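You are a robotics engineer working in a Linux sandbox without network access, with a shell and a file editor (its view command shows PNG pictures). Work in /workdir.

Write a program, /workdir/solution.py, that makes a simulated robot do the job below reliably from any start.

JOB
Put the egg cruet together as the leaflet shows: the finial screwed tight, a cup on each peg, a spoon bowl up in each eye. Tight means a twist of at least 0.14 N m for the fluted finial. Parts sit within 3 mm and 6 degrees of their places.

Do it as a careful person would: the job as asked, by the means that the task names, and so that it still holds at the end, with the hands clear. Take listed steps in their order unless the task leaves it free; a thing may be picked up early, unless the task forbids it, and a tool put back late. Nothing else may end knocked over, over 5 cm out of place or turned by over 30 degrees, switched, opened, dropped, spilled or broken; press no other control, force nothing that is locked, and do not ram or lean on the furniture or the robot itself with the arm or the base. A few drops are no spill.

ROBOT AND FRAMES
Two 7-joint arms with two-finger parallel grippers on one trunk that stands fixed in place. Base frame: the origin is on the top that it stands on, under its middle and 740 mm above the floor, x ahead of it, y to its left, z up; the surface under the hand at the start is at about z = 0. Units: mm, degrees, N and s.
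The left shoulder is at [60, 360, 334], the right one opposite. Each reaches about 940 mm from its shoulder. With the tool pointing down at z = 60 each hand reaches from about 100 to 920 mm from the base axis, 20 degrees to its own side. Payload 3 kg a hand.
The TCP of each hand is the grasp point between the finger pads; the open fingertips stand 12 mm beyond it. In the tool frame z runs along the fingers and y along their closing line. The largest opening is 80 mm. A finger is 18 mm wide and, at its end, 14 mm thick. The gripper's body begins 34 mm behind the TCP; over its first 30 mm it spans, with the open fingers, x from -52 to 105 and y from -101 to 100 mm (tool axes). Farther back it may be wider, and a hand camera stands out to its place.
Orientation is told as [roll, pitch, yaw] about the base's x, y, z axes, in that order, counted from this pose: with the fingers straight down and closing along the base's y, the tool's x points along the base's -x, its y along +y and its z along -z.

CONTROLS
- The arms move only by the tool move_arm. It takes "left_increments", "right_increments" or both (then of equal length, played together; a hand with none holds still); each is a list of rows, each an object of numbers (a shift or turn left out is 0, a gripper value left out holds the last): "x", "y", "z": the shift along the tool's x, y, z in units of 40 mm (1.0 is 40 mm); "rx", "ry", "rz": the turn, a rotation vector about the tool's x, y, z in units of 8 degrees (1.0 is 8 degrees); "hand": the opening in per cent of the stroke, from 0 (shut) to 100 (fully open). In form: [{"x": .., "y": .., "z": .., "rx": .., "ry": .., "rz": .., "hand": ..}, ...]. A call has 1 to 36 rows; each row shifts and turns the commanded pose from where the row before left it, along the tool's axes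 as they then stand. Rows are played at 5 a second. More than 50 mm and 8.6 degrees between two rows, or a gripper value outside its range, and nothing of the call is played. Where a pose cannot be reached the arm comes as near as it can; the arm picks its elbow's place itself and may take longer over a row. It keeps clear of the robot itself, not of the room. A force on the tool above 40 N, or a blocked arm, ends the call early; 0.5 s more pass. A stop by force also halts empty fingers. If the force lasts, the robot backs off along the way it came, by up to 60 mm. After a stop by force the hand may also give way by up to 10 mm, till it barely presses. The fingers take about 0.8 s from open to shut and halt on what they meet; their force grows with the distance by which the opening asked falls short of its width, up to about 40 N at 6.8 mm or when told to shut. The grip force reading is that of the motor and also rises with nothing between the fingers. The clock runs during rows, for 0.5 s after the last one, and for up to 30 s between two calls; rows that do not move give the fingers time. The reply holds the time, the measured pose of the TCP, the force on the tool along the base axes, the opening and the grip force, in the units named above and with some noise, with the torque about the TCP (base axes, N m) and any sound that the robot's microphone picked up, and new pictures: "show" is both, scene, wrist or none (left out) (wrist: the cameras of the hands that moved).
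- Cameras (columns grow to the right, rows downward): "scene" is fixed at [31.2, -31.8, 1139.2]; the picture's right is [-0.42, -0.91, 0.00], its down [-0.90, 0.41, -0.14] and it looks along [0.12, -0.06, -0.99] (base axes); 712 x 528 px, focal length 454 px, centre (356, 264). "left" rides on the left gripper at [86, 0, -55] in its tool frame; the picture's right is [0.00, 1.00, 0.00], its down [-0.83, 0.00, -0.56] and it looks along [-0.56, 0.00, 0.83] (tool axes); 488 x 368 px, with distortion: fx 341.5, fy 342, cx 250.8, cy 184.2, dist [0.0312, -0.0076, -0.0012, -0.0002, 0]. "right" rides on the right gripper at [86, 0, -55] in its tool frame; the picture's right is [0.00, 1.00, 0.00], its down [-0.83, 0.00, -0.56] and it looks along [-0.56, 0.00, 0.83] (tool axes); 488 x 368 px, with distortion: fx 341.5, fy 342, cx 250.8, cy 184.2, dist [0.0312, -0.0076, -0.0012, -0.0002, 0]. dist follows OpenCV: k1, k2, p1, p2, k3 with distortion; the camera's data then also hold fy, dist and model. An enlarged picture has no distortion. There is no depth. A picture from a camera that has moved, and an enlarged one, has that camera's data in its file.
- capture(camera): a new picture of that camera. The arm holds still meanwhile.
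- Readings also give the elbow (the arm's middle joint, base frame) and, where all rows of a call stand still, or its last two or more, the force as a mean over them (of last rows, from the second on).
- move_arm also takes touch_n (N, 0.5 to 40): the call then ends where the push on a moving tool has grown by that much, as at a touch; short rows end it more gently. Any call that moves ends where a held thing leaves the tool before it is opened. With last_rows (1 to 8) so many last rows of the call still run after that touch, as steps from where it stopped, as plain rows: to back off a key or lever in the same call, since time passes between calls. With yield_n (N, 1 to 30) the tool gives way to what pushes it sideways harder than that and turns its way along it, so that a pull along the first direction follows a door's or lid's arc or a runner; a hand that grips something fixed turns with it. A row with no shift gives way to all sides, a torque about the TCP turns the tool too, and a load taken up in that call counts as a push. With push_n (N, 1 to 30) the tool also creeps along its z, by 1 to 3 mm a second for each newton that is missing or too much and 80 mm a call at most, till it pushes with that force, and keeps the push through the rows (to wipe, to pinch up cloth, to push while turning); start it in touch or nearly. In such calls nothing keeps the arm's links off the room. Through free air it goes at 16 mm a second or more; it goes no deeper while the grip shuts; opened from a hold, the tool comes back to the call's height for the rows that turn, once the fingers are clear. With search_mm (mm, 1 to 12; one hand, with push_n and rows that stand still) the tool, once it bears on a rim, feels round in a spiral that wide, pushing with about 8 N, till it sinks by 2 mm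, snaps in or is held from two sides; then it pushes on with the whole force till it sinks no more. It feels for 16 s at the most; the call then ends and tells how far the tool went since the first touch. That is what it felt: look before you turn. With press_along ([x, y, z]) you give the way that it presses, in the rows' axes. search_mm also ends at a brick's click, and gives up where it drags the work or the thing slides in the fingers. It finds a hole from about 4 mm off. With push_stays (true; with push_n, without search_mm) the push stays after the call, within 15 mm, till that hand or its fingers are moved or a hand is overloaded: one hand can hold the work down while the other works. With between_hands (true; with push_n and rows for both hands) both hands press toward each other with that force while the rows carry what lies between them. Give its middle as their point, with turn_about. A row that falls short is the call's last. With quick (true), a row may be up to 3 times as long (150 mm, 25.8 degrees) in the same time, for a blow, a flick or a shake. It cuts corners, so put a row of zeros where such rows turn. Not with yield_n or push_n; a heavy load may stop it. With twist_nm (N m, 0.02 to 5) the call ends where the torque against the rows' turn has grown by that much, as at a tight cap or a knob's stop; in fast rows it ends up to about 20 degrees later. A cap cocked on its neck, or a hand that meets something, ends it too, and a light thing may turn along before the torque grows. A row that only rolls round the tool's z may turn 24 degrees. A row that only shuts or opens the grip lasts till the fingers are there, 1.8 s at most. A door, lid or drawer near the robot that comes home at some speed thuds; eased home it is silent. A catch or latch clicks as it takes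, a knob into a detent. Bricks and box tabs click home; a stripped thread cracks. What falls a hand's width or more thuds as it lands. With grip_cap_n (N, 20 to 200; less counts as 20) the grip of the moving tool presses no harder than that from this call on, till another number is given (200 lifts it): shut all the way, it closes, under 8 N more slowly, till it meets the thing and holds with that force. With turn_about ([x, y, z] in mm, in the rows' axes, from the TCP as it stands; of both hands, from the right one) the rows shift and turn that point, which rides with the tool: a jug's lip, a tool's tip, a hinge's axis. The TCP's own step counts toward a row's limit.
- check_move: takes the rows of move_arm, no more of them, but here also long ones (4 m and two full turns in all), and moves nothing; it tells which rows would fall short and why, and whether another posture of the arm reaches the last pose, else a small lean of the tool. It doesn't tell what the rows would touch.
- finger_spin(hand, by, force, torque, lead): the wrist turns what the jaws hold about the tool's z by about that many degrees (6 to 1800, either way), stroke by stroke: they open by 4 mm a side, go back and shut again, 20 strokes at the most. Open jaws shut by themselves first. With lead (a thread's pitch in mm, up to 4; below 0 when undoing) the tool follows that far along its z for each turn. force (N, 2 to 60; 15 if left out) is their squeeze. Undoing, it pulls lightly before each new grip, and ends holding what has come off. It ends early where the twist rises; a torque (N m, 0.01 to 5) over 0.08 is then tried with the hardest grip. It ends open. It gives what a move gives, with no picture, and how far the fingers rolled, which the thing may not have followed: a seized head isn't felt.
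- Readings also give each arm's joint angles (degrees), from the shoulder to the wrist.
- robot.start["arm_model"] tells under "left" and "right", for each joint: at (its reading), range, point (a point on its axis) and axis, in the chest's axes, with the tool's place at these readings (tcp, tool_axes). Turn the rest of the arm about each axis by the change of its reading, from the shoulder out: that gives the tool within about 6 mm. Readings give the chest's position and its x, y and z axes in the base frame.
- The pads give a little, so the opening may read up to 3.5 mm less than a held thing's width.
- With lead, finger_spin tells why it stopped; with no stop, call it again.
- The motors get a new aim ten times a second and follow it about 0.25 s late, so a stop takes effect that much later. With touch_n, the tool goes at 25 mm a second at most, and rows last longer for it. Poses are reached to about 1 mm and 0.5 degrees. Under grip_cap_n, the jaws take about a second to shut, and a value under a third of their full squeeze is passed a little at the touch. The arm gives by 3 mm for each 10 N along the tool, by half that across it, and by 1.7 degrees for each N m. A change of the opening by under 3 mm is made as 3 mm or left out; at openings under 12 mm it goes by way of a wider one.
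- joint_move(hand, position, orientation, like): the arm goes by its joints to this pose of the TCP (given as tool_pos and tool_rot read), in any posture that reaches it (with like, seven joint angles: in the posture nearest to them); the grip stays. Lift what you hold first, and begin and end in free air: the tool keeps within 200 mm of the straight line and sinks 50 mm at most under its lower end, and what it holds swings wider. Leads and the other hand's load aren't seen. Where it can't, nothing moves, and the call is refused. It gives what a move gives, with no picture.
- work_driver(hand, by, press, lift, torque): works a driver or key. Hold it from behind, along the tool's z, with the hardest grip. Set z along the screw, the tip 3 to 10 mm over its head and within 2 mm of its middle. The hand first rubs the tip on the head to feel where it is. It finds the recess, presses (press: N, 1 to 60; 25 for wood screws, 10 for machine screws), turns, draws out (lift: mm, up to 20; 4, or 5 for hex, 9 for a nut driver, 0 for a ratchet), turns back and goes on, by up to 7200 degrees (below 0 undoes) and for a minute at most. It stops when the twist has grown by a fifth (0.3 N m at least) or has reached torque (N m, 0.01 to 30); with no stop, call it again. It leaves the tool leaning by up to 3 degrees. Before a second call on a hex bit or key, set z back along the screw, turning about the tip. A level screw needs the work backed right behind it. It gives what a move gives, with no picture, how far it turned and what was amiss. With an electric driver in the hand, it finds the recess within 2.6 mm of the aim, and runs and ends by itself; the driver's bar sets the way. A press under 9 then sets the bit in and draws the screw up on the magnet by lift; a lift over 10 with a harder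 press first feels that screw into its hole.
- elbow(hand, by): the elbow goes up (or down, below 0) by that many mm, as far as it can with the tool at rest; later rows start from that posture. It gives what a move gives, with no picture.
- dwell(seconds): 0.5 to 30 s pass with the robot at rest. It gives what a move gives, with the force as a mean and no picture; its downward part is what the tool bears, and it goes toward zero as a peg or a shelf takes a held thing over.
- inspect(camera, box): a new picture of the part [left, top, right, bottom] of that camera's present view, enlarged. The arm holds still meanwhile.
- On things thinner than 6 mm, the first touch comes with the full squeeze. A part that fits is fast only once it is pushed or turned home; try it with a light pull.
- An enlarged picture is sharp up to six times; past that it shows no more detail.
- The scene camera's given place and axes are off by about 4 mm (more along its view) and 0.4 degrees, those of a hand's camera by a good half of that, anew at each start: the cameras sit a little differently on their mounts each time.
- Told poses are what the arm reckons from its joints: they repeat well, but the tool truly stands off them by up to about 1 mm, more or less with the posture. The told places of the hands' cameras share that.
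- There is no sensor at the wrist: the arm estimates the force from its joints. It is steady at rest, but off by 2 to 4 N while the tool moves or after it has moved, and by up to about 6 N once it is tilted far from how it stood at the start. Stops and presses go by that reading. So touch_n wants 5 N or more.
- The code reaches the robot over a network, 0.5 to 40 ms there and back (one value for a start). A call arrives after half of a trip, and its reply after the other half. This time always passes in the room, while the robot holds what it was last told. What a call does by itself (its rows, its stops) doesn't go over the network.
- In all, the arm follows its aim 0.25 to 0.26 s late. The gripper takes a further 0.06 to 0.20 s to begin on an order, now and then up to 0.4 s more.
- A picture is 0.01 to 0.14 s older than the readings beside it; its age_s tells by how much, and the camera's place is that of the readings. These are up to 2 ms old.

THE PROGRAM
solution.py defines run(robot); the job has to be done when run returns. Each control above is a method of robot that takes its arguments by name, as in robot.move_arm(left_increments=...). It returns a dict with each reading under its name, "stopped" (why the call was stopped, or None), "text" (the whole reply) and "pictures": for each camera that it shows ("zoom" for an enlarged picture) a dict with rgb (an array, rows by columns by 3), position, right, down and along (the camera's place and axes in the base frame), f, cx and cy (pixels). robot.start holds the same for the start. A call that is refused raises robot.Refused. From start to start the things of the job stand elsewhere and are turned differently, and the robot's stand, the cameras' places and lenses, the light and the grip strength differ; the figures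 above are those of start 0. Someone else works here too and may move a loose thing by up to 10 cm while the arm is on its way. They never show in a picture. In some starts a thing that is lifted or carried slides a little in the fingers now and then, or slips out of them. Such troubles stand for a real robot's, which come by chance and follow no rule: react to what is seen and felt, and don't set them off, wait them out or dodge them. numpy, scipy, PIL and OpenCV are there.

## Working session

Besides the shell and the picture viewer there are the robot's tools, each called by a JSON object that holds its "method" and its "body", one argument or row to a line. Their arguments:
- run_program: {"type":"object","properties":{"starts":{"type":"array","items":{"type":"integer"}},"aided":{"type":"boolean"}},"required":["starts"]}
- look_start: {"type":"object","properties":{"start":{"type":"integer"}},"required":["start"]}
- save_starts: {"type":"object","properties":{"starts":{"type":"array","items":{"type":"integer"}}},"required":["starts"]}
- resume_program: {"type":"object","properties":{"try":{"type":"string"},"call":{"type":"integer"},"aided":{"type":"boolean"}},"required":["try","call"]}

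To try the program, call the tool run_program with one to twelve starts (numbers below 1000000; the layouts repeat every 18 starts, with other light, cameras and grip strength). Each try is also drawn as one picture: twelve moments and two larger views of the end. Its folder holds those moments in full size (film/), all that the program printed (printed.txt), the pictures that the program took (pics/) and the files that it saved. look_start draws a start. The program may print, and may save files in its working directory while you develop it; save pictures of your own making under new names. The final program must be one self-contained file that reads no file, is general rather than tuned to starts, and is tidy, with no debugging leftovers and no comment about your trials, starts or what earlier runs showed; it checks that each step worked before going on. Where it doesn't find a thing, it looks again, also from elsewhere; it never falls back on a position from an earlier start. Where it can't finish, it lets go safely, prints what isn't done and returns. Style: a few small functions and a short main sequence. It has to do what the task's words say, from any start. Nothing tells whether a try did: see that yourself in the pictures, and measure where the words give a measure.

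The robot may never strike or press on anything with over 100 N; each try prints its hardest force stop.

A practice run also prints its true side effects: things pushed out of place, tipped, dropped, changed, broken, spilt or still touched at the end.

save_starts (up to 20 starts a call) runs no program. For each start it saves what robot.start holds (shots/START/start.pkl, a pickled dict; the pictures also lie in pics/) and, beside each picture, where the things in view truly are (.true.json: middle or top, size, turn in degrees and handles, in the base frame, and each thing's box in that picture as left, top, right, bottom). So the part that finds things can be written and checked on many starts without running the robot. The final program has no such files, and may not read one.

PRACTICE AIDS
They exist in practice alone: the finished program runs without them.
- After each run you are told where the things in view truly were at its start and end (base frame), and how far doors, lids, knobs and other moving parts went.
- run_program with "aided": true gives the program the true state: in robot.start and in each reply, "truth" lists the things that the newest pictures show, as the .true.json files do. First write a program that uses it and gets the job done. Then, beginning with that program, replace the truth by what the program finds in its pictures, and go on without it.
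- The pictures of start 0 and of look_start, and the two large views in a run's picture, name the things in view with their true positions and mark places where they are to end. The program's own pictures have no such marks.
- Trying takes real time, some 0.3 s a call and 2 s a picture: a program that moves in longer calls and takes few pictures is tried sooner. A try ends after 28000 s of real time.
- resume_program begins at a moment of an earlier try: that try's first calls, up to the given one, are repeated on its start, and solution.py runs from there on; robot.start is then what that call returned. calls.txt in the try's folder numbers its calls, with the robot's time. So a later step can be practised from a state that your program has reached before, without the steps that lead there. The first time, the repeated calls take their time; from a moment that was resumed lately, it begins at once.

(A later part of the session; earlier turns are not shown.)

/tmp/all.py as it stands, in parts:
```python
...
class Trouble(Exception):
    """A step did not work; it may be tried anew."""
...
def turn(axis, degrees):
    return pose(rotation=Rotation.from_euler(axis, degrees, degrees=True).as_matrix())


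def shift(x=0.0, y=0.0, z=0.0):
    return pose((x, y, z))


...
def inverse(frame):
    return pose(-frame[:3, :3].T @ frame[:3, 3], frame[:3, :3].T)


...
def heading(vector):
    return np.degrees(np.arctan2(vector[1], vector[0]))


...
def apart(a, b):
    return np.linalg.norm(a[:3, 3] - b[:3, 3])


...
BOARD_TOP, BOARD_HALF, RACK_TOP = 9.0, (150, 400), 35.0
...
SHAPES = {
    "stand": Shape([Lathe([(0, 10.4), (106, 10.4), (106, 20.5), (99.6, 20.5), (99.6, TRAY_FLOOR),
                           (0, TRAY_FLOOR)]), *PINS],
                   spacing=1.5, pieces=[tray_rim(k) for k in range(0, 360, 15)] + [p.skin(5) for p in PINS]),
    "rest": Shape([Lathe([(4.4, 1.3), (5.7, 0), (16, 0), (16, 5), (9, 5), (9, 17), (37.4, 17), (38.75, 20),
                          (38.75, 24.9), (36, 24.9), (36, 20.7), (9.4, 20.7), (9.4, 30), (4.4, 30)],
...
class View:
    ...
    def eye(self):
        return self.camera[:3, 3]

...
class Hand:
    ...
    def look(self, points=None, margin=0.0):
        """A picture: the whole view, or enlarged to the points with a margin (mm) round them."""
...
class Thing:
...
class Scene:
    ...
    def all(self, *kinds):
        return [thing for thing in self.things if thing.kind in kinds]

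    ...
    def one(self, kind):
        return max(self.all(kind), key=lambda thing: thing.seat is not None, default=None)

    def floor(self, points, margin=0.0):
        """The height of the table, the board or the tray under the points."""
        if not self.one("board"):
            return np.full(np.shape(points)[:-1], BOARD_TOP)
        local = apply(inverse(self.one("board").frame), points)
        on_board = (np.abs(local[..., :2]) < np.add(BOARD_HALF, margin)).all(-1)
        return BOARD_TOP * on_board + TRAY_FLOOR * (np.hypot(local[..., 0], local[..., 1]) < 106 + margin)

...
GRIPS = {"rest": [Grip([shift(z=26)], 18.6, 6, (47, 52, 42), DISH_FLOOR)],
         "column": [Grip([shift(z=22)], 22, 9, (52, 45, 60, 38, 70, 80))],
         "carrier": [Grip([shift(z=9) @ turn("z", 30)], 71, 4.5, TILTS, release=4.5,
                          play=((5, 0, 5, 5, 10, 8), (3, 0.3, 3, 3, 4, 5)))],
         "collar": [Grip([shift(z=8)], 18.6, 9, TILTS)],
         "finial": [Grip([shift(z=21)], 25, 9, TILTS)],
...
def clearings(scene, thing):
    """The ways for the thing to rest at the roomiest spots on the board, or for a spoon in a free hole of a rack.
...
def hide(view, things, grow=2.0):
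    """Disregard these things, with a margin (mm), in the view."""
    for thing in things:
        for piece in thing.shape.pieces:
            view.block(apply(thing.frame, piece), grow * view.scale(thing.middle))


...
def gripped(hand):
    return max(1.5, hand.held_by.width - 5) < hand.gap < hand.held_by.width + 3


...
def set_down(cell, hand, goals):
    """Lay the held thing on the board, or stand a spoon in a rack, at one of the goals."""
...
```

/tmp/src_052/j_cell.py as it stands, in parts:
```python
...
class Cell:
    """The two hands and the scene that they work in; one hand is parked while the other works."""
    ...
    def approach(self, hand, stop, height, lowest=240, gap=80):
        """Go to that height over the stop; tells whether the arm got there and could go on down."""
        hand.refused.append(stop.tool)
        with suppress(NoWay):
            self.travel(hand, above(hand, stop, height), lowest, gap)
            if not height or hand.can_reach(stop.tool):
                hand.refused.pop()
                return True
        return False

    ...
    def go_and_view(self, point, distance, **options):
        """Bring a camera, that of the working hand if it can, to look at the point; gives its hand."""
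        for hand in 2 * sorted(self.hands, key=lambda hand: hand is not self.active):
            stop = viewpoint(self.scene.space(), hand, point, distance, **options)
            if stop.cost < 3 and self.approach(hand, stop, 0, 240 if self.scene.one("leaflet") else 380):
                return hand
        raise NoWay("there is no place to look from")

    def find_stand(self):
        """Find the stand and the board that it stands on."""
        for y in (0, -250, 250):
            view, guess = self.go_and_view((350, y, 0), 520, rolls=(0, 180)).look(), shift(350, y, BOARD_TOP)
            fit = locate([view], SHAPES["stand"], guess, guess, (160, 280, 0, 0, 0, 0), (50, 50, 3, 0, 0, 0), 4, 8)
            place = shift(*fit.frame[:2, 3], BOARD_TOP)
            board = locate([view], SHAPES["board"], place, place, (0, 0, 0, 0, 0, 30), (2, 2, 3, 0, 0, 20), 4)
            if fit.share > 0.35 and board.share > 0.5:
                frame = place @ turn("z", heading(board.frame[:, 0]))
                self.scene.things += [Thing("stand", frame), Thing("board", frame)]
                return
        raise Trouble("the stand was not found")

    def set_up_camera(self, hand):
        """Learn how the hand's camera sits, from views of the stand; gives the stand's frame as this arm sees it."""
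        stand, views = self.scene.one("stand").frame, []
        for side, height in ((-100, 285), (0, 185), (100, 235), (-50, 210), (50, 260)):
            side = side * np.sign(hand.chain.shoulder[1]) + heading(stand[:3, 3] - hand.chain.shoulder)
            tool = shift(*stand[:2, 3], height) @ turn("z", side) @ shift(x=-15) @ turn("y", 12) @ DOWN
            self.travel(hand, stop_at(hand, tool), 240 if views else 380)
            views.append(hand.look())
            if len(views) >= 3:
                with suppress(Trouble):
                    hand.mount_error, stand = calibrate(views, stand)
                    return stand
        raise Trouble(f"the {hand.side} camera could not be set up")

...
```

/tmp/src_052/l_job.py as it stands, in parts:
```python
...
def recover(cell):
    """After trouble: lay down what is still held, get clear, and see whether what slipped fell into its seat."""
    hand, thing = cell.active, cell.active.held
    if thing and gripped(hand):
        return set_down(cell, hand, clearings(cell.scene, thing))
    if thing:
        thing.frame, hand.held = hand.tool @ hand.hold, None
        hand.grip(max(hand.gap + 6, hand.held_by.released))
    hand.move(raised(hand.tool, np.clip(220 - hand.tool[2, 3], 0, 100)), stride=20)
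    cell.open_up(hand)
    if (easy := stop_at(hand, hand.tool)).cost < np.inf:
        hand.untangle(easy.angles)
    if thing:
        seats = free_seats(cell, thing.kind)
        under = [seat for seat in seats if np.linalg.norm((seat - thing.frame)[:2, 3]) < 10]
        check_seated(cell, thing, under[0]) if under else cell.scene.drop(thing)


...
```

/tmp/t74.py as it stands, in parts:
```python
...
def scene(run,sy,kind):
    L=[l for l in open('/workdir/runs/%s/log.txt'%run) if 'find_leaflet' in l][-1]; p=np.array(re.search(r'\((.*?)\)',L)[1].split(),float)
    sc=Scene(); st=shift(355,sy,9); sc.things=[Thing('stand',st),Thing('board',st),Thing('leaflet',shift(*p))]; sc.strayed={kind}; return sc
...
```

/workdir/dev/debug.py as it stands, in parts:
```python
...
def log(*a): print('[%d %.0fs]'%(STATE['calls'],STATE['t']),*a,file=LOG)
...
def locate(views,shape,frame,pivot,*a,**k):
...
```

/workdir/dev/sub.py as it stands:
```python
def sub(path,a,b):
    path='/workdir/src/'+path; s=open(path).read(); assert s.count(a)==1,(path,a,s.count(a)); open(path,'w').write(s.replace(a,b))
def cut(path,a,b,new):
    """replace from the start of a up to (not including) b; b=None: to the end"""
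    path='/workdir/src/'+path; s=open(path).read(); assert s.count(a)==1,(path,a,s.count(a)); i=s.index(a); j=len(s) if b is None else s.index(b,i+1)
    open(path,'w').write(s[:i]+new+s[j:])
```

```bash
cd /workdir && python3 - <<'EOF'
import sys; sys.path.insert(0,'dev')
from sub import sub, cut
cut('j_cell.py','    def find_stand(self):','    def set_up_camera','''    def see_board(self, guess, distance, spans):
        """The frame of the stand and of the board that it stands on, if they show within the spans of the guess."""
        view = self.go_and_view(guess[:3, 3] * [1, 1, 0], distance, rolls=(0, 180)).look()
        hide(view, self.scene.all(*GRIPS))
        fit = locate([view], SHAPES["stand"], guess, guess, (*spans, 0, 0, 0, 0), (50, 50, 3, 0, 0, 0), 4, 8)
        place = shift(*fit.frame[:2, 3], BOARD_TOP)
        board = locate([view], SHAPES["board"], place, place, (0, 0, 0, 0, 0, 30), (2, 2, 3, 0, 0, 20), 4)
        return place @ turn("z", heading(board.frame[:, 0])) if fit.share > 0.35 and board.share > 0.5 else None

    def find_stand(self):
        for y in (0, -250, 250):
            if (frame := self.see_board(shift(350, y, BOARD_TOP), 520, (160, 280))) is not None:
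                self.scene.things += [Thing("stand", frame), Thing("board", frame)]
                return
        raise Trouble("the stand was not found")

    def follow_board(self):
        """A push can slide the board; look whether it has, and move what stands on it along. Gives the change."""
        known = self.scene.one("board").frame
        seen = self.see_board(known, 400, (20, 20))
        change = np.eye(4) if seen is None or apart(seen, known) < 2 else seen @ inverse(known)
        for thing in [thing for thing in self.scene.things if self.scene.floor(thing.middle) >= BOARD_TOP]:
            thing.frame, thing.seat = change @ thing.frame, None if thing.seat is None else change @ thing.seat
        return change

''')
sub('l_job.py','''        with suppress(NoWay):
            hand = cell.active if side is None else cell.go_and_view(''','''        with suppress(NoWay):
            if side == outward:
                seat = cell.follow_board() @ seat
            hand = cell.active if side is None else cell.go_and_view(''')
sub('l_job.py','''    if thing and gripped(hand):
        return set_down(cell, hand, clearings(cell.scene, thing))
''','''    if thing and gripped(hand):
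        set_down(cell, hand, clearings(cell.scene, thing))
        cell.follow_board()
        return
''')
EOF
cat > dev/slide.py <<'EOF'
# ---- dev only: logs see_board after each placing; spoils the known board frame as if the board had slid
SLID={'n':0,'at':{4:(0,4,0.7),8:(-4,2,-0.5),13:(3,-3,0.5)}}
_see_board=Cell.see_board
def see_board(self,guess,distance,spans):
    r=_see_board(self,guess,distance,spans)
    log('BOARD',self.active.side,None if r is None else '%s yaw %.2f off %.1f'%(r[:2,3].round(1),heading(r[:,0]),apart(r,guess)),'known',guess[:2,3].round(1),'%.2f'%heading(guess[:,0]))
    return r
Cell.see_board=see_board
_check_seated=check_seated
def check_seated(cell,thing,seat):
    SLID['n']+=1; sc=cell.scene
    if SLID['n'] in SLID['at']:
        x,y,a=SLID['at'][SLID['n']]; B=sc.one('board').frame; change=B@shift(x,y)@turn('z',a)@inverse(B); log('SLID',x,y,a,thing.kind)
        for t in [t for t in sc.things if sc.floor(t.middle)>=BOARD_TOP]:
            t.frame,t.seat=change@t.frame,None if t.seat is None else change@t.seat
        seat=change@seat
    _check_seated(cell,thing,seat)
    if SLID['n']%2 and SLID['n']>2:
        with suppress(NoWay): cell.see_board(sc.one('board').frame,400,(20,20))
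EOF
./build.sh dev/debug.py dev/slide.py; sed -n '/^def check_seated/,/^def put_in_place/p' src/l_job.py
```

```text
def check_seated(cell, thing, seat):
    """Make sure that the part stands in its seat, if need be from other sides; else forget it."""
    outward = heading(seat[:3, 3] - cell.scene.one("stand").frame[:3, 3]) if thing.kind not in STACK else 180
    for side in (None, outward, outward + 60, outward - 60):
        with suppress(NoWay):
            if side == outward:
                seat = cell.follow_board() @ seat
            hand = cell.active if side is None else cell.go_and_view(
                apply(seat, thing.shape.height / 2 * UP), 260, slants=(40, 25), sides=(side, side + 20, side - 20))
            if seen_in_seat(cell, hand, thing, seat):
                return
    cell.scene.drop(thing)
    raise Trouble(f"the {thing.kind} is not seen in its place")


def recover(cell):
    """After trouble: lay down what is still held, get clear, and see whether what slipped fell into its seat."""
    hand, thing = cell.active, cell.active.held
    if thing and gripped(hand):
        set_down(cell, hand, clearings(cell.scene, thing))
        cell.follow_board()
        return
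    if thing:
        thing.frame, hand.held = hand.tool @ hand.hold, None
        hand.grip(max(hand.gap + 6, hand.held_by.released))
    hand.move(raised(hand.tool, np.clip(220 - hand.tool[2, 3], 0, 100)), stride=20)
    cell.open_up(hand)
    if (easy := stop_at(hand, hand.tool)).cost < np.inf:
        hand.untangle(easy.angles)
    if thing:
        seats = free_seats(cell, thing.kind)
        under = [seat for seat in seats if np.linalg.norm((seat - thing.frame)[:2, 3]) < 10]
        check_seated(cell, thing, under[0]) if under else cell.scene.drop(thing)


def put_in_place(cell, kind):
```

{"method": "run_program", "body": {
  "starts": [268,269,270,271]
}}

```text
start 268: the program ran to its end; ended at 2537 s after 1211 calls; force stops 0; side effects: none; picture: runs/055_start268/film.png
truly, at the start (base frame, mm): spoon rest middle [450.0, 40.0, 24.0], turned -90.0 degrees; cream column middle [502.0, -253.0, 29.0], turned -71.0 degrees; spoon carrier middle [433.0, -321.0, 17.0], turned -180.0 degrees; black collar middle [95.0, 146.0, 7.0], turned 51.0 degrees; plated egg cup middle [155.0, -4.0, 19.0], turned 87.0 degrees; egg spoon middle [254.0, -365.0, 65.0], turned -90.0 degrees; plated egg cup middle [252.0, 265.0, 36.0], turned 81.0 degrees; egg spoon middle [254.0, -415.0, 65.0], turned -90.0 degrees; plated egg cup middle [395.0, 182.0, 36.0], turned -179.0 degrees; egg spoon middle [254.0, -465.0, 65.0], turned -90.0 degrees; plated egg cup middle [365.0, 263.0, 36.0], turned 27.0 degrees; egg spoon middle [314.0, -366.0, 65.0], turned -90.0 degrees; plated egg cup middle [479.0, 210.0, 36.0], turned -84.0 degrees; egg spoon middle [314.0, -415.0, 65.0], turned -90.0 degrees; plated egg cup middle [451.0, 331.0, 19.0], turned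 174.0 degrees; egg spoon middle [314.0, -465.0, 65.0], turned -90.0 degrees
truly, at the end (base frame, mm): spoon rest middle [354.0, -119.0, 40.0], turned -60.0 degrees; cream column middle [354.0, -120.0, 75.0], turned 155.0 degrees; spoon carrier middle [355.0, -119.0, 103.0], turned -90.0 degrees; black collar middle [354.0, -119.0, 118.0], turned -8.0 degrees; plated egg cup middle [289.0, -158.0, 52.0], turned -35.0 degrees; egg spoon middle [254.0, -365.0, 65.0], turned -90.0 degrees; plated egg cup middle [420.0, -82.0, 52.0], turned 150.0 degrees; egg spoon middle [254.0, -415.0, 65.0], turned -90.0 degrees; plated egg cup middle [355.0, -195.0, 52.0], turned 153.0 degrees; egg spoon middle [254.0, -465.0, 65.0], turned -90.0 degrees; plated egg cup middle [421.0, -157.0, 52.0], turned -32.0 degrees; egg spoon middle [385.0, -119.0, 101.0], turned 90.0 degrees; plated egg cup middle [288.0, -81.0, 52.0], turned -87.0 degrees; egg spoon middle [369.0, -93.0, 101.0], turned 150.0 degrees; plated egg cup middle [354.0, -43.0, 52.0], turned -96.0 degrees; egg spoon middle [314.0, -465.0, 65.0], turned -90.0 degrees
Trying anew: the spoon is not where it was seen
Trying anew: the spoon is not where it was seen
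Trying anew: the spoon is not where it was seen
Trying anew: the spoon is not where it was seen
Trying anew: no loose spoon was found
Trying anew: no loose spoon was found
Trying anew: no loose spoon was found
Giving up: no loose spoon was found. Not done: placing the spoons.

start 269: the program ran to its end; ended at 2441 s after 1195 calls; force stops 0; side effects: none; picture: runs/055_start269/film.png
truly, at the start (base frame, mm): spoon rest middle [465.0, 152.0, 24.0], turned -6.0 degrees; cream column middle [337.0, 180.0, 29.0], turned -45.0 degrees; spoon carrier middle [414.0, -185.0, 17.0], turned -92.0 degrees; black collar middle [256.0, 235.0, 16.0], turned 10.0 degrees; plated egg cup middle [229.0, 377.0, 36.0], turned 84.0 degrees; egg spoon middle [254.0, -265.0, 65.0], turned -90.0 degrees; plated egg cup middle [211.0, 298.0, 36.0], turned -91.0 degrees; egg spoon middle [254.0, -315.0, 65.0], turned -90.0 degrees; plated egg cup middle [442.0, 426.0, 19.0], turned 2.0 degrees; egg spoon middle [254.0, -365.0, 65.0], turned -90.0 degrees; plated egg cup middle [374.0, 312.0, 36.0], turned 147.0 degrees; egg spoon middle [314.0, -266.0, 65.0], turned -90.0 degrees; plated egg cup middle [472.0, 231.0, 36.0], turned 3.0 degrees; egg spoon middle [314.0, -315.0, 65.0], turned -90.0 degrees; plated egg cup middle [466.0, 298.0, 36.0], turned 2.0 degrees; egg spoon middle [314.0, -365.0, 65.0], turned -90.0 degrees
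truly, at the end (base frame, mm): spoon rest middle [355.0, -20.0, 40.0], turned 37.0 degrees; cream column middle [355.0, -20.0, 75.0], turned -45.0 degrees; spoon carrier middle [356.0, -20.0, 103.0], turned -31.0 degrees; black collar middle [355.0, -20.0, 118.0], turned 8.0 degrees; plated egg cup middle [289.0, -57.0, 52.0], turned -110.0 degrees; egg spoon middle [254.0, -265.0, 65.0], turned -90.0 degrees; plated egg cup middle [289.0, 19.0, 52.0], turned 30.0 degrees; egg spoon middle [254.0, -315.0, 65.0], turned -90.0 degrees; plated egg cup middle [355.0, -96.0, 52.0], turned 81.0 degrees; plated egg cup middle [355.0, 57.0, 52.0], turned -122.0 degrees; egg spoon middle [370.0, 6.0, 101.0], turned 150.0 degrees; plated egg cup middle [420.0, 19.0, 52.0], turned -88.0 degrees; egg spoon middle [385.0, -20.0, 101.0], turned 90.0 degrees; plated egg cup middle [421.0, -57.0, 52.0], turned -88.0 degrees; egg spoon middle [314.0, -365.0, 65.0], turned -90.0 degrees; fluted finial middle [355.0, -20.0, 146.0], turned -45.0 degrees
Trying anew: the spoon is not where it was seen
Trying anew: the spoon is not where it was seen
Trying anew: the spoon is not where it was seen
Trying anew: the spoon is not where it was seen
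Trying anew: no loose spoon was found
Trying anew: no loose spoon was found
Trying anew: no loose spoon was found
Giving up: no loose spoon was found. Not done: placing the spoons.

start 270: the program ran to its end; ended at 4815 s after 2354 calls; force stops 1, the hardest at 40 N; side effects: none; picture: runs/055_start270/film.png
truly, at the start (base frame, mm): spoon rest middle [450.0, 40.0, 24.0], turned -90.0 degrees; cream column middle [356.0, 79.0, 29.0], turned 113.0 degrees; spoon carrier middle [442.0, -339.0, 17.0], turned -66.0 degrees; black collar middle [97.0, 234.0, 7.0], turned -72.0 degrees; plated egg cup middle [273.0, 243.0, 36.0], turned 65.0 degrees; egg spoon middle [254.0, -365.0, 65.0], turned -90.0 degrees; plated egg cup middle [130.0, 158.0, 27.0], turned 52.0 degrees; egg spoon middle [254.0, -415.0, 65.0], turned -90.0 degrees; plated egg cup middle [438.0, 218.0, 36.0], turned -117.0 degrees; egg spoon middle [254.0, -465.0, 65.0], turned -90.0 degrees; plated egg cup middle [546.0, 272.0, 19.0], turned 4.0 degrees; egg spoon middle [314.0, -366.0, 65.0], turned -90.0 degrees; plated egg cup middle [481.0, 121.0, 36.0], turned 83.0 degrees; egg spoon middle [314.0, -415.0, 65.0], turned -90.0 degrees; plated egg cup middle [364.0, 200.0, 36.0], turned 132.0 degrees; egg spoon middle [314.0, -465.0, 65.0], turned -90.0 degrees
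truly, at the end (base frame, mm): spoon rest middle [355.0, -120.0, 40.0], turned -60.0 degrees; cream column middle [355.0, -120.0, 75.0], turned 167.0 degrees; spoon carrier middle [355.0, -120.0, 103.0], turned 35.0 degrees; plated egg cup middle [290.0, -82.0, 52.0], turned -173.0 degrees; egg spoon middle [254.0, -365.0, 65.0], turned -90.0 degrees; plated egg cup middle [290.0, -158.0, 52.0], turned -110.0 degrees; egg spoon middle [254.0, -415.0, 65.0], turned -90.0 degrees; plated egg cup middle [421.0, -159.0, 52.0], turned -132.0 degrees; egg spoon middle [254.0, -465.0, 65.0], turned -90.0 degrees; plated egg cup middle [355.0, -45.0, 52.0], turned -150.0 degrees; egg spoon middle [367.0, -93.0, 101.0], turned 149.0 degrees; plated egg cup middle [421.0, -82.0, 52.0], turned 40.0 degrees; egg spoon middle [384.0, -117.0, 101.0], turned 89.0 degrees; plated egg cup middle [355.0, -196.0, 52.0], turned 86.0 degrees; egg spoon middle [365.0, -304.0, 11.0], turned 80.0 degrees; fluted finial middle [355.0, -120.0, 146.0], turned 93.0 degrees
Trying anew: the spoon is not where it was seen
Trying anew: the spoon does not go in
Trying anew: the spoon does not go in
Trying anew: the spoon does not go in
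Trying anew: the spoon does not go in
Trying anew: the spoon does not go in
Trying anew: the spoon does not go in
Giving up: the spoon does not go in. Not done: placing the spoons.

start 271: the program ran to its end; ended at 4080 s after 2045 calls; force stops 0; side effects: none; picture: runs/055_start271/film.png
truly, at the start (base frame, mm): spoon rest middle [450.0, 40.0, 24.0], turned -90.0 degrees; cream column middle [320.0, 46.0, 29.0], turned -151.0 degrees; spoon carrier middle [446.0, -324.0, 17.0], turned -71.0 degrees; black collar middle [89.0, 146.0, 7.0], turned -158.0 degrees; plated egg cup middle [246.0, 224.0, 36.0], turned -100.0 degrees; egg spoon middle [254.0, -365.0, 65.0], turned -90.0 degrees; plated egg cup middle [107.0, 75.0, 27.0], turned 19.0 degrees; egg spoon middle [254.0, -415.0, 65.0], turned -90.0 degrees; plated egg cup middle [366.0, 123.0, 36.0], turned 175.0 degrees; egg spoon middle [254.0, -465.0, 65.0], turned -90.0 degrees; plated egg cup middle [331.0, 237.0, 36.0], turned 89.0 degrees; egg spoon middle [314.0, -366.0, 65.0], turned -90.0 degrees; plated egg cup middle [482.0, 263.0, 36.0], turned -47.0 degrees; egg spoon middle [314.0, -415.0, 65.0], turned -90.0 degrees; plated egg cup middle [400.0, 323.0, 18.0], turned -1.0 degrees; egg spoon middle [314.0, -465.0, 65.0], turned -90.0 degrees
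truly, at the end (base frame, mm): spoon rest middle [355.0, -120.0, 40.0], turned -60.0 degrees; cream column middle [356.0, -120.0, 75.0], turned -60.0 degrees; spoon carrier middle [356.0, -119.0, 103.0], turned 35.0 degrees; black collar middle [356.0, -119.0, 118.0], turned 146.0 degrees; plated egg cup middle [290.0, -158.0, 52.0], turned 109.0 degrees; egg spoon middle [339.0, -95.0, 101.0], turned -149.0 degrees; plated egg cup middle [355.0, -43.0, 52.0], turned 49.0 degrees; egg spoon middle [326.0, -121.0, 101.0], turned -92.0 degrees; plated egg cup middle [421.0, -158.0, 52.0], turned 161.0 degrees; egg spoon middle [373.0, -143.0, 101.0], turned 29.0 degrees; plated egg cup middle [290.0, -81.0, 52.0], turned -166.0 degrees; egg spoon middle [368.0, -92.0, 101.0], turned 151.0 degrees; plated egg cup middle [356.0, -195.0, 52.0], turned -47.0 degrees; egg spoon middle [386.0, -116.0, 101.0], turned 90.0 degrees; plated egg cup middle [421.0, -82.0, 52.0], turned 61.0 degrees; egg spoon middle [339.0, -109.0, 93.0], turned -141.0 degrees
Trying anew: the finial is not where it was seen
Trying anew: the spoon is not where it was seen
Trying anew: the spoon is not where it was seen
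Trying anew: the spoon is not where it was seen
Trying anew: the spoon is not where it was seen
Trying anew: the spoon is not seen in its place
Trying anew: the spoon is not where it was seen
Trying anew: the fingers met something at the spoon
Trying anew: the spoon is not where it was seen
Trying anew: the spoon does not go in
Trying anew: no loose spoon was found
Trying anew: no loose spoon was found
Trying anew: no loose spoon was found
Trying anew: no loose spoon was found
Trying anew: no loose spoon was found
Trying anew: no loose spoon was found
Trying anew: the spoon is not where it was seen
Giving up: no loose spoon was found. Not done: placing the spoons.
```

```bash
cd /workdir; cp solution.py /tmp/solution_055.py; cp dev/solution_052.py solution.py; for s in 268 269 270 271; do echo "== $s"; grep -E "calibrate|BOARD|SLID|seen_in_seat|!!|it sank|above 40|force" runs/055_start$s/log.txt | sed 's/seen_in_seat//; s/shown.*ev/ev/; s/ ln .*//' | cut -c1-130 | head -48; done
```

```text
== 268
[8 17s] BOARD right [ 357.8 -117.5] yaw -0.02 off 117.8 known [350.   0.] 0.00
[21 40s] calibrate [-1.4 -0.9 -4.5  0.1 -0.   0. ] (355.4 -120.0 9.0)
[40 81s] calibrate [-1.3  0.1  3.2 -0.1 -0.2 -0.1] (355.2 -120.5 9.0)
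[122 239s]    rest d [-0.1  0.2 -0.4  0.1 -0.   0. ] share 0.54 ev 68 (355.4 -120.1 25.1)
[162 310s]    column d [-0.9  0.1 -0.2 -0.1 -0.   0. ] share 0.73 ev 68 (354.5 -120.6 55.3)
[190 353s]    carrier d [ 0.3  0.5 -0.2  0.2 -0.2  0.2] share 0.65 ev 252 (355.6 -119.7 95.3)
[194 358s] BOARD right [ 356.  -119.9] yaw -0.06 off 0.8 known [ 355.3 -120.2] -0.02
[230 426s] SLID 0 4 0.7 collar
[231 426s]    collar d [ 2.8 -1.8  0.1  0.2 -0.  -0. ] share 0.52 ev 26 (355.2 -119.6 111.6)
[303 549s]   * move_arm row 4 (right hand): it sank and bears again, or is held from two sides;   [361.4, -116.1, 153.7] F [-1.1, 
[307 553s]    finial d [ 2.2  3.   0.4  0.1 -0.   2.9] share 0.67 ev 50 (354.9 -119.9 132.9)
[312 564s] BOARD right [ 355.8 -119.4] yaw -0.06 off 3.2 known [ 355.3 -116.2] 0.68
[382 812s]    cup d [-0.7 -1.5  0.2  0.1 -0.2 -0. ] share 0.70 ev 93 (354.5 -42.9 25.7)
[417 881s]   * move_arm row 4 (right hand): it sank and bears again, or is held from two sides;   [426.0, -78.9, 74.1] F [-1.4, -1
[421 885s]    cup d [-0.1 -1.8 -0.   0.1  0.   0. ] share 0.25 ev -31 (421.0 -79.3 25.5)
[425 890s] BOARD right [ 354.9 -119.3] yaw -0.03 off 3.1 known [ 355.3 -116.2] 0.68
[429 900s]    cup d [ 1.  -0.6 -0.4  0.2  0.2  0. ] share 0.62 ev 117 (421.0 -81.5 25.1)
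[433 908s] BOARD right [ 354.9 -119.7] yaw -0.03 off 0.4 known [ 354.9 -119.3] -0.03
[469 968s] SLID -4 2 -0.5 cup
[470 968s]    cup d [ 2.   1.8  0.  -0.1  0.2  0. ] share 0.22 ev -42 (352.7 -193.2 25.5)
[474 974s] BOARD left [ 354.7 -119.6] yaw 0.28 off 4.5 known [ 350.9 -117.3] -0.53
[480 989s]    cup d [ 0.5 -0.7 -0.2  0.1  0.   0. ] share 0.74 ev 171 (354.7 -195.4 25.3)
[514 1047s]    cup d [ 0.9  0.3  0.1  0.   0.4 -0. ] share 0.76 ev 134 (420.5 -157.4 25.6)
[518 1054s] BOARD left [ 354.5 -119.5] yaw 0.27 off 0.2 known [ 354.7 -119.6] 0.28
[554 1115s]    cup d [ 0.4  0.4 -0.  -0.   0.5  0. ] share 0.81 ev 149 (289.0 -82.2 25.5)
[620 1251s]    cup d [-0.6  0.2 -0.5 -0.2 -0.   2.5] share 0.75 ev 165 (289.7 -158.0 25.0)
[625 1264s] BOARD left [ 354.6 -119.4] yaw 0.29 off 0.2 known [ 354.7 -119.6] 0.28
[663 1335s]    bowl d [ 0.3 -1.  -0.  -1.6 -1.  -0.3] share 0.81 ev 20 (366.6 -93.3 45.5)
[698 1401s] SLID 3 -3 0.5 spoon
[699 1401s]    bowl d [ 1.8 -0.7  0.   2.3 -1.1 -0.8] share 0.82 ev 19 (384.7 -123.7 45.6)
[703 1408s] BOARD left [ 354.5 -119.3] yaw 0.27 off 4.5 known [ 357.7 -122.6] 0.78
[714 1430s] !! Trying anew: the spoon is not where it was seen
[789 1596s] !! Trying anew: the spoon is not where it was seen
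[853 1732s] !! Trying anew: the spoon is not where it was seen
[930 1914s] !! Trying anew: the spoon is not where it was seen
[1045 2174s] !! Trying anew: no loose spoon was found
[1100 2289s] !! Trying anew: no loose spoon was found
[1155 2417s] !! Trying anew: no loose spoon was found
[1206 2528s] !! Giving up: no loose spoon was found. Not done: placing the spoons.
== 269
[7 10s] BOARD right [356.4 -20.7] yaw 0.18 off 21.7 known [350.   0.] 0.00
[20 34s] calibrate [ 1.8 -0.7 -2.1 -0.1 -0.  -0. ] (356.2 -20.2 9.0)
[39 74s] calibrate [-0.6  0.4  2.7 -0.1 -0.  -0. ] (354.9 -20.7 9.0)
[127 241s]    rest d [-0.6 -0.4 -0.9  0.1 -0.   0. ] share 0.47 ev 42 (354.9 -20.1 24.6)
[161 289s]    column d [-0.5 -0.2 -0.4  0.1  0.1  0. ] share 0.62 ev 47 (355.1 -20.1 55.1)
[194 345s]    carrier d [ 0.6  0.2 -0.5  0.3 -0.2 -0.2] share 0.64 ev 252 (356.2 -20.2 95.0)
[199 351s] BOARD right [356.2 -19.6] yaw 0.18 off 1.0 known [355.5 -20.4] 0.18
[234 410s] SLID 0 4 0.7 collar
[235 410s]    collar d [ 2.5 -2.8 -0.5  0.1 -0.   0. ] share 0.80 ev 69 (355.4 -20.1 111.0)
[307 532s]   * move_arm row 4 (left hand): it sank and bears again, or is held from two sides;   [358.5, -25.9, 154.5] F [-4.1, -0
[311 536s]    finial d [ 2.6 -2.5 -0.1  0.1 -0.1  7.7] share 0.81 ev 19 (354.7 -20.0 132.4)
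[315 544s] BOARD left [355.4 -20.3] yaw 0.22 off 3.9 known [355.5 -16.4] 0.88
[395 811s]   * move_arm row 4 (left hand): it sank and bears again, or is held from two sides;   [360.3, -98.5, 73.6] F [-2.4, -1.
[399 815s]    cup d [ 1.4 -1.8 -0.1  0.   0.1  0. ] share 0.27 ev -22 (356.4 -93.7 25.4)
[403 822s] BOARD left [355.3 -20. ] yaw 0.23 off 3.6 known [355.5 -16.4] 0.88
[407 831s]    cup d [ 1.1 -1.1 -1.4  0.2 -0.1  0.8] share 0.74 ev 170 (355.6 -96.5 24.1)
[439 876s]    cup d [-0.3 -0.3 -1.  -0.   0.5  0. ] share 0.83 ev 158 (419.9 -57.2 24.5)
[443 882s] BOARD left [355.2 -19.9] yaw 0.25 off 0.1 known [355.3 -20. ] 0.23
[479 940s] SLID -4 2 -0.5 cup
[480 940s]    cup d [ 1.3 -1.7 -0.1  0.1  0.1  0. ] share 0.25 ev -31 (418.5 18.9 25.4)
[484 945s] BOARD right [356.  -19.4] yaw 0.21 off 4.9 known [351.3 -18. ] -0.27
[488 956s]    cup d [ 0.1 -0.7 -0.7  0.1 -0.   0. ] share 0.64 ev 126 (421.3 18.0 24.8)
[522 1004s]    cup d [ 0.1  0.2 -0.5  0.1  0.5  0. ] share 0.79 ev 144 (355.6 55.7 25.0)
[526 1010s] BOARD right [356.  -19.3] yaw 0.17 off 0.1 known [356.  -19.4] 0.21
[559 1061s]    cup d [-0.4  0.7 -0.6  0.2  0.2  0. ] share 0.87 ev 171 (291.2 -57.9 24.9)
[592 1110s]    cup d [-0.1  0.2 -0.5  0.1  0.6  0. ] share 0.85 ev 163 (290.7 17.6 25.0)
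[596 1119s] BOARD right [356.  -19.4] yaw 0.17 off 0.1 known [356.  -19.4] 0.21
[637 1194s]    bowl d [ 0.5 -0.2  0.  -0.7  1.3 -0.2] share 0.79 ev 25 (370.6 7.7 45.5)
[670 1252s] SLID 3 -3 0.5 spoon
[671 1252s]    bowl d [ 2.7 -1.4  0.   0.2  2.7 -0.4] share 0.83 ev 30 (389.0 -20.9 45.6)
[676 1263s] BOARD left [355.6 -20.2] yaw 0.22 off 4.0 known [359.  -22.4] 0.71
[687 1282s] !! Trying anew: the spoon is not where it was seen
[772 1475s] !! Trying anew: the spoon is not where it was seen
[847 1648s] !! Trying anew: the spoon is not where it was seen
[918 1817s] !! Trying anew: the spoon is not where it was seen
[1036 2088s] !! Trying anew: no loose spoon was found
[1085 2195s] !! Trying anew: no loose spoon was found
[1136 2310s] !! Trying anew: no loose spoon was found
[1191 2434s] !! Giving up: no loose spoon was found. Not done: placing the spoons.
== 270
[9 16s] BOARD right [ 355.8 -117.9] yaw 0.07 off 118.0 known [350.   0.] 0.00
[21 38s] calibrate [-0.1  0.1  1.9  0.1 -0.1 -0. ] (355.0 -120.4 9.0)
[40 79s] calibrate [-1.8 -0.6  3.3 -0.2  0.2  0.1] (354.8 -119.6 9.0)
[115 220s]    rest d [-1.2  0.2 -0.3 -0.  -0.1 -0. ] share 0.55 ev 69 (354.5 -118.9 25.2)
[145 271s]    column d [-0.5 -0.2 -0.3  0.  -0.1  0. ] share 0.71 ev 62 (354.5 -119.7 55.2)
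[180 333s]    carrier d [ 0.3 -0.8 -0.1  0.2 -0.1  0. ] share 0.64 ev 245 (355.1 -120.8 95.4)
[185 339s] BOARD right [ 355.  -119.9] yaw 0.08 off 0.2 known [ 354.9 -120. ] 0.07
[251 462s] SLID 0 4 0.7 collar
[252 462s]    collar d [ 2.9 -1.7 -0.2  0.1  0.1  0. ] share 0.89 ev 76 (354.9 -119.4 111.3)
[329 600s]   * move_arm row 4 (right hand): it sank and bears again, or is held from two sides;   [358.6, -116.2, 151.8] F [0.3, -
[333 605s]    finial d [ 0.7  1.1 -0.  -0.   0.  -2.6] share 0.33 ev -1 (354.6 -114.7 132.5)
[338 613s] BOARD right [ 355.  -119.9] yaw 0.06 off 3.9 known [ 354.9 -116. ] 0.77
[342 621s]    finial d [-0.2 -0.7  0.2  0.2  0.   3.6] share 0.62 ev 40 (355.4 -120.5 132.7)
[346 628s] BOARD right [ 355.1 -119.8] yaw 0.06 off 0.1 known [ 355.  -119.9] 0.06
[432 899s]    cup d [-0.   0.1 -0.2 -0.2 -0.3  0. ] share 0.76 ev 109 (354.9 -44.8 25.3)
[468 954s]    cup d [-0.2 -0.2  0.   0.1  0.5  0. ] share 0.82 ev 152 (419.9 -82.6 25.5)
[472 960s] BOARD right [ 355.1 -120.2] yaw 0.06 off 0.3 known [ 355.  -119.9] 0.06
[510 1026s] SLID -4 2 -0.5 cup
[511 1026s]    cup d [ 2.  -0.1 -0.1  0.   0.2  0. ] share 0.22 ev -41 (417.6 -156.5 25.4)
[515 1032s] BOARD left [ 355.2 -120.2] yaw -0.17 off 4.7 known [ 351.  -117.9] -0.44
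[520 1044s]    cup d [ 0.7  0.2 -0.9  0.   0.   0. ] share 0.71 ev 161 (420.7 -157.8 24.6)
[550 1090s]    cup d [-1.1 -0.2 -0.3 -0.1  0.6  0. ] share 0.81 ev 149 (354.2 -194.3 25.2)
[554 1096s] BOARD left [ 354.9 -119.7] yaw -0.18 off 0.6 known [ 355.2 -120.2] -0.17
[592 1159s]    cup d [-0.8  0.2  0.1  0.   0.4 -0. ] share 0.86 ev 167 (290.6 -83.2 25.6)
[630 1224s]    cup d [-0.5  0.1 -0.3  0.   0.4  0. ] share 0.70 ev 136 (290.6 -157.6 25.2)
[635 1236s] BOARD left [ 355.1 -120.1] yaw -0.16 off 0.1 known [ 355.2 -120.2] -0.17
[673 1308s]    bowl d [ 0.2 -1.6 -0.  -1.1  0.1 -0.2] share 0.81 ev 23 (367.8 -93.0 45.5)
[708 1370s] SLID 3 -3 0.5 spoon
[709 1370s]    bowl d [ 3.3 -1.2  0.   5.7  1.5 -1.3] share 0.80 ev 27 (386.4 -127.6 45.8)
[714 1378s] BOARD left [ 355.1 -119.9] yaw -0.18 off 4.5 known [ 358.1 -123.2] 0.33
[725 1398s] !! Trying anew: the spoon is not where it was seen
[858 1622s] !! Trying anew: the spoon does not go in
[1070 2010s] !! Trying anew: the spoon does not go in
[1306 2485s] !! Trying anew: the spoon does not go in
[1535 2976s] !! Trying anew: the spoon does not go in
[1752 3450s] !! Trying anew: the spoon does not go in
[1955 3926s] !! Trying anew: the spoon does not go in
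[2169 4414s] !! Giving up: the spoon does not go in. Not done: placing the spoons.
== 271
[9 17s] BOARD right [ 355.1 -121.8] yaw 0.13 off 121.9 known [350.   0.] 0.00
[21 38s] calibrate [ 1.4 -1.2 -0.7 -0.1  0.1  0. ] (354.9 -120.5 9.0)
[40 79s] calibrate [ 2.1  0.3  0.6  0.2 -0.2 -0.1] (354.9 -118.7 9.0)
[132 247s]    rest d [-0.2  0.3 -0.7  0.1 -0.1  0. ] share 0.56 ev 72 (355.1 -119.4 24.8)
[166 303s]    column d [ 0.5  0.2 -0.2  0.2  0.1  0. ] share 0.71 ev 62 (355.3 -120.0 55.3)
[196 358s]    carrier d [-0.3 -0.6 -0.5  0.2 -0.2  0.2] share 0.70 ev 293 (354.6 -120.3 95.0)
[201 364s] BOARD right [ 354.6 -120.3] yaw 0.15 off 0.7 known [ 354.9 -119.6] 0.13
[268 496s] SLID 0 4 0.7 collar
[269 496s]    collar d [ 2.9 -1.3  0.  -0.   0.2  0. ] share 0.83 ev 73 (355.3 -118.8 111.5)
[288 530s] !! Trying anew: the finial is not where it was seen
[363 664s]   * move_arm row 4 (left hand): it sank and bears again, or is held from two sides;   [362.2, -123.0, 155.1] F [2.0, -0
[367 668s]    finial d [-1.6  1.9 -0.6 -0.1  0.  -0.3] share 0.63 ev 42 (355.4 -118.0 131.9)
[372 679s] BOARD left [ 355.9 -117.6] yaw 0.67 off 2.2 known [ 354.9 -115.6] 0.83
[441 930s]   * move_arm row 4 (left hand): it sank and bears again, or is held from two sides;   [427.5, -85.8, 67.7] F [2.2, 1.1,
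[445 934s]    cup d [ 2.  -0.9 -0.2  0.   0.1  0. ] share 0.28 ev -22 (420.6 -79.0 25.3)
[449 940s] BOARD left [ 355.4 -117.6] yaw 0.66 off 2.0 known [ 354.9 -115.6] 0.83
[454 952s]    cup d [ 1.3 -1.3 -0.4  0.2  0.2  0. ] share 0.77 ev 185 (420.5 -81.1 25.1)
[486 1000s]    cup d [-0.3 -1.5 -0.6  0.4  0.4  0. ] share 0.88 ev 172 (355.3 -193.8 24.9)
[490 1006s] BOARD left [ 355.4 -117.7] yaw 0.65 off 0.1 known [ 355.4 -117.6] 0.66
[528 1070s] SLID -4 2 -0.5 cup
[529 1070s]    cup d [-0.9 -1.9 -0.1  0.1 -0.   0. ] share 0.25 ev -33 (352.4 -42.4 25.4)
[534 1077s] BOARD right [ 354.2 -120.2] yaw 0.17 off 5.3 known [ 351.4 -115.6] 0.16
[539 1090s]    cup d [ 0.7  0.1 -0.7  0.1  0.1  0. ] share 0.78 ev 191 (354.3 -44.6 24.8)
[577 1152s]    cup d [ 0.5  0.9 -0.9  0.2  0.6  0. ] share 0.89 ev 176 (420.0 -156.7 24.6)
[581 1158s] BOARD left [ 355.5 -117.6] yaw 0.68 off 2.9 known [ 354.2 -120.2] 0.17
[620 1222s]    cup d [-0.8 -0.  -0.4 -0.   0.6  0. ] share 0.91 ev 182 (289.5 -83.6 25.1)
[657 1287s]    cup d [ 1.2 -0.1 -0.   0.2  0.5  0. ] share 0.82 ev 153 (288.1 -157.8 25.5)
[662 1298s] BOARD left [ 355.8 -117.9] yaw 0.67 off 2.8 known [ 354.2 -120.2] 0.17
[701 1369s]    bowl d [-2.1 -0.5 -0.  -2.7 -1.2 -0.6] share 0.79 ev 22 (366.6 -91.7 45.6)
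[736 1430s] SLID 3 -3 0.5 spoon
[737 1430s]    bowl d [ 1.5 -0.9  0.   6.6 -0.  -0.1] share 0.79 ev 21 (385.7 -128.6 45.9)
[742 1438s] BOARD left [ 355.6 -117.9] yaw 0.67 off 5.5 known [ 357.2 -123.2] 0.67
[753 1458s] !! Trying anew: the spoon is not where it was seen
[820 1606s] !! Trying anew: the spoon is not where it was seen
[884 1742s] !! Trying anew: the spoon is not where it was seen
[959 1908s] !! Trying anew: the spoon is not where it was seen
[1034 2038s]    bowl d [  0.9   0.   -0.    1.6   1.1 -18.2] share 0.28 ev -3 (343.3 -96.6 45.5)
[1038 2043s] BOARD left [ 355.6 -117.6] yaw 0.65 off 5.9 known [ 357.2 -123.2] 0.67
[1042 2052s]    bowl d [-1.9 -0.8 -0.1  1.7 -3.4 -1. ] share 0.28 ev -5 (341.7 -92.8 45.6)
[1047 2060s]    bowl d [  0.8  -0.4  -0.    0.2  -0.4 -10.5] share 0.39 ev 3 (340.6 -93.0 45.5)
[1051 2068s]    bowl d [ 0.3  1.  -0.  -2.6 -2.1 -1. ] share 0.26 ev -7 (340.0 -94.7 45.5)
[1051 2068s] !! Trying anew: the spoon is not seen in its place
[1175 2287s]    bowl d [ 1.4 -0.   0.1 -0.4  1.2  0.2] share 0.83 ev 27 (339.9 -92.2 45.6)
[1179 2292s] BOARD left [ 355.5 -117.5] yaw 0.68 off 0.1 known [ 355.6 -117.6] 0.65
[1190 2314s] !! Trying anew: the spoon is not where it was seen
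[1264 2496s] !! Trying anew: the fingers met something at the spoon
[1377 2682s]    bowl d [-0.6  0.3 -0.   0.8 -0.2 -0.2] share 0.81 ev 25 (370.2 -144.2 45.5)
[1384 2700s] !! Trying anew: the spoon is not where it was seen
```

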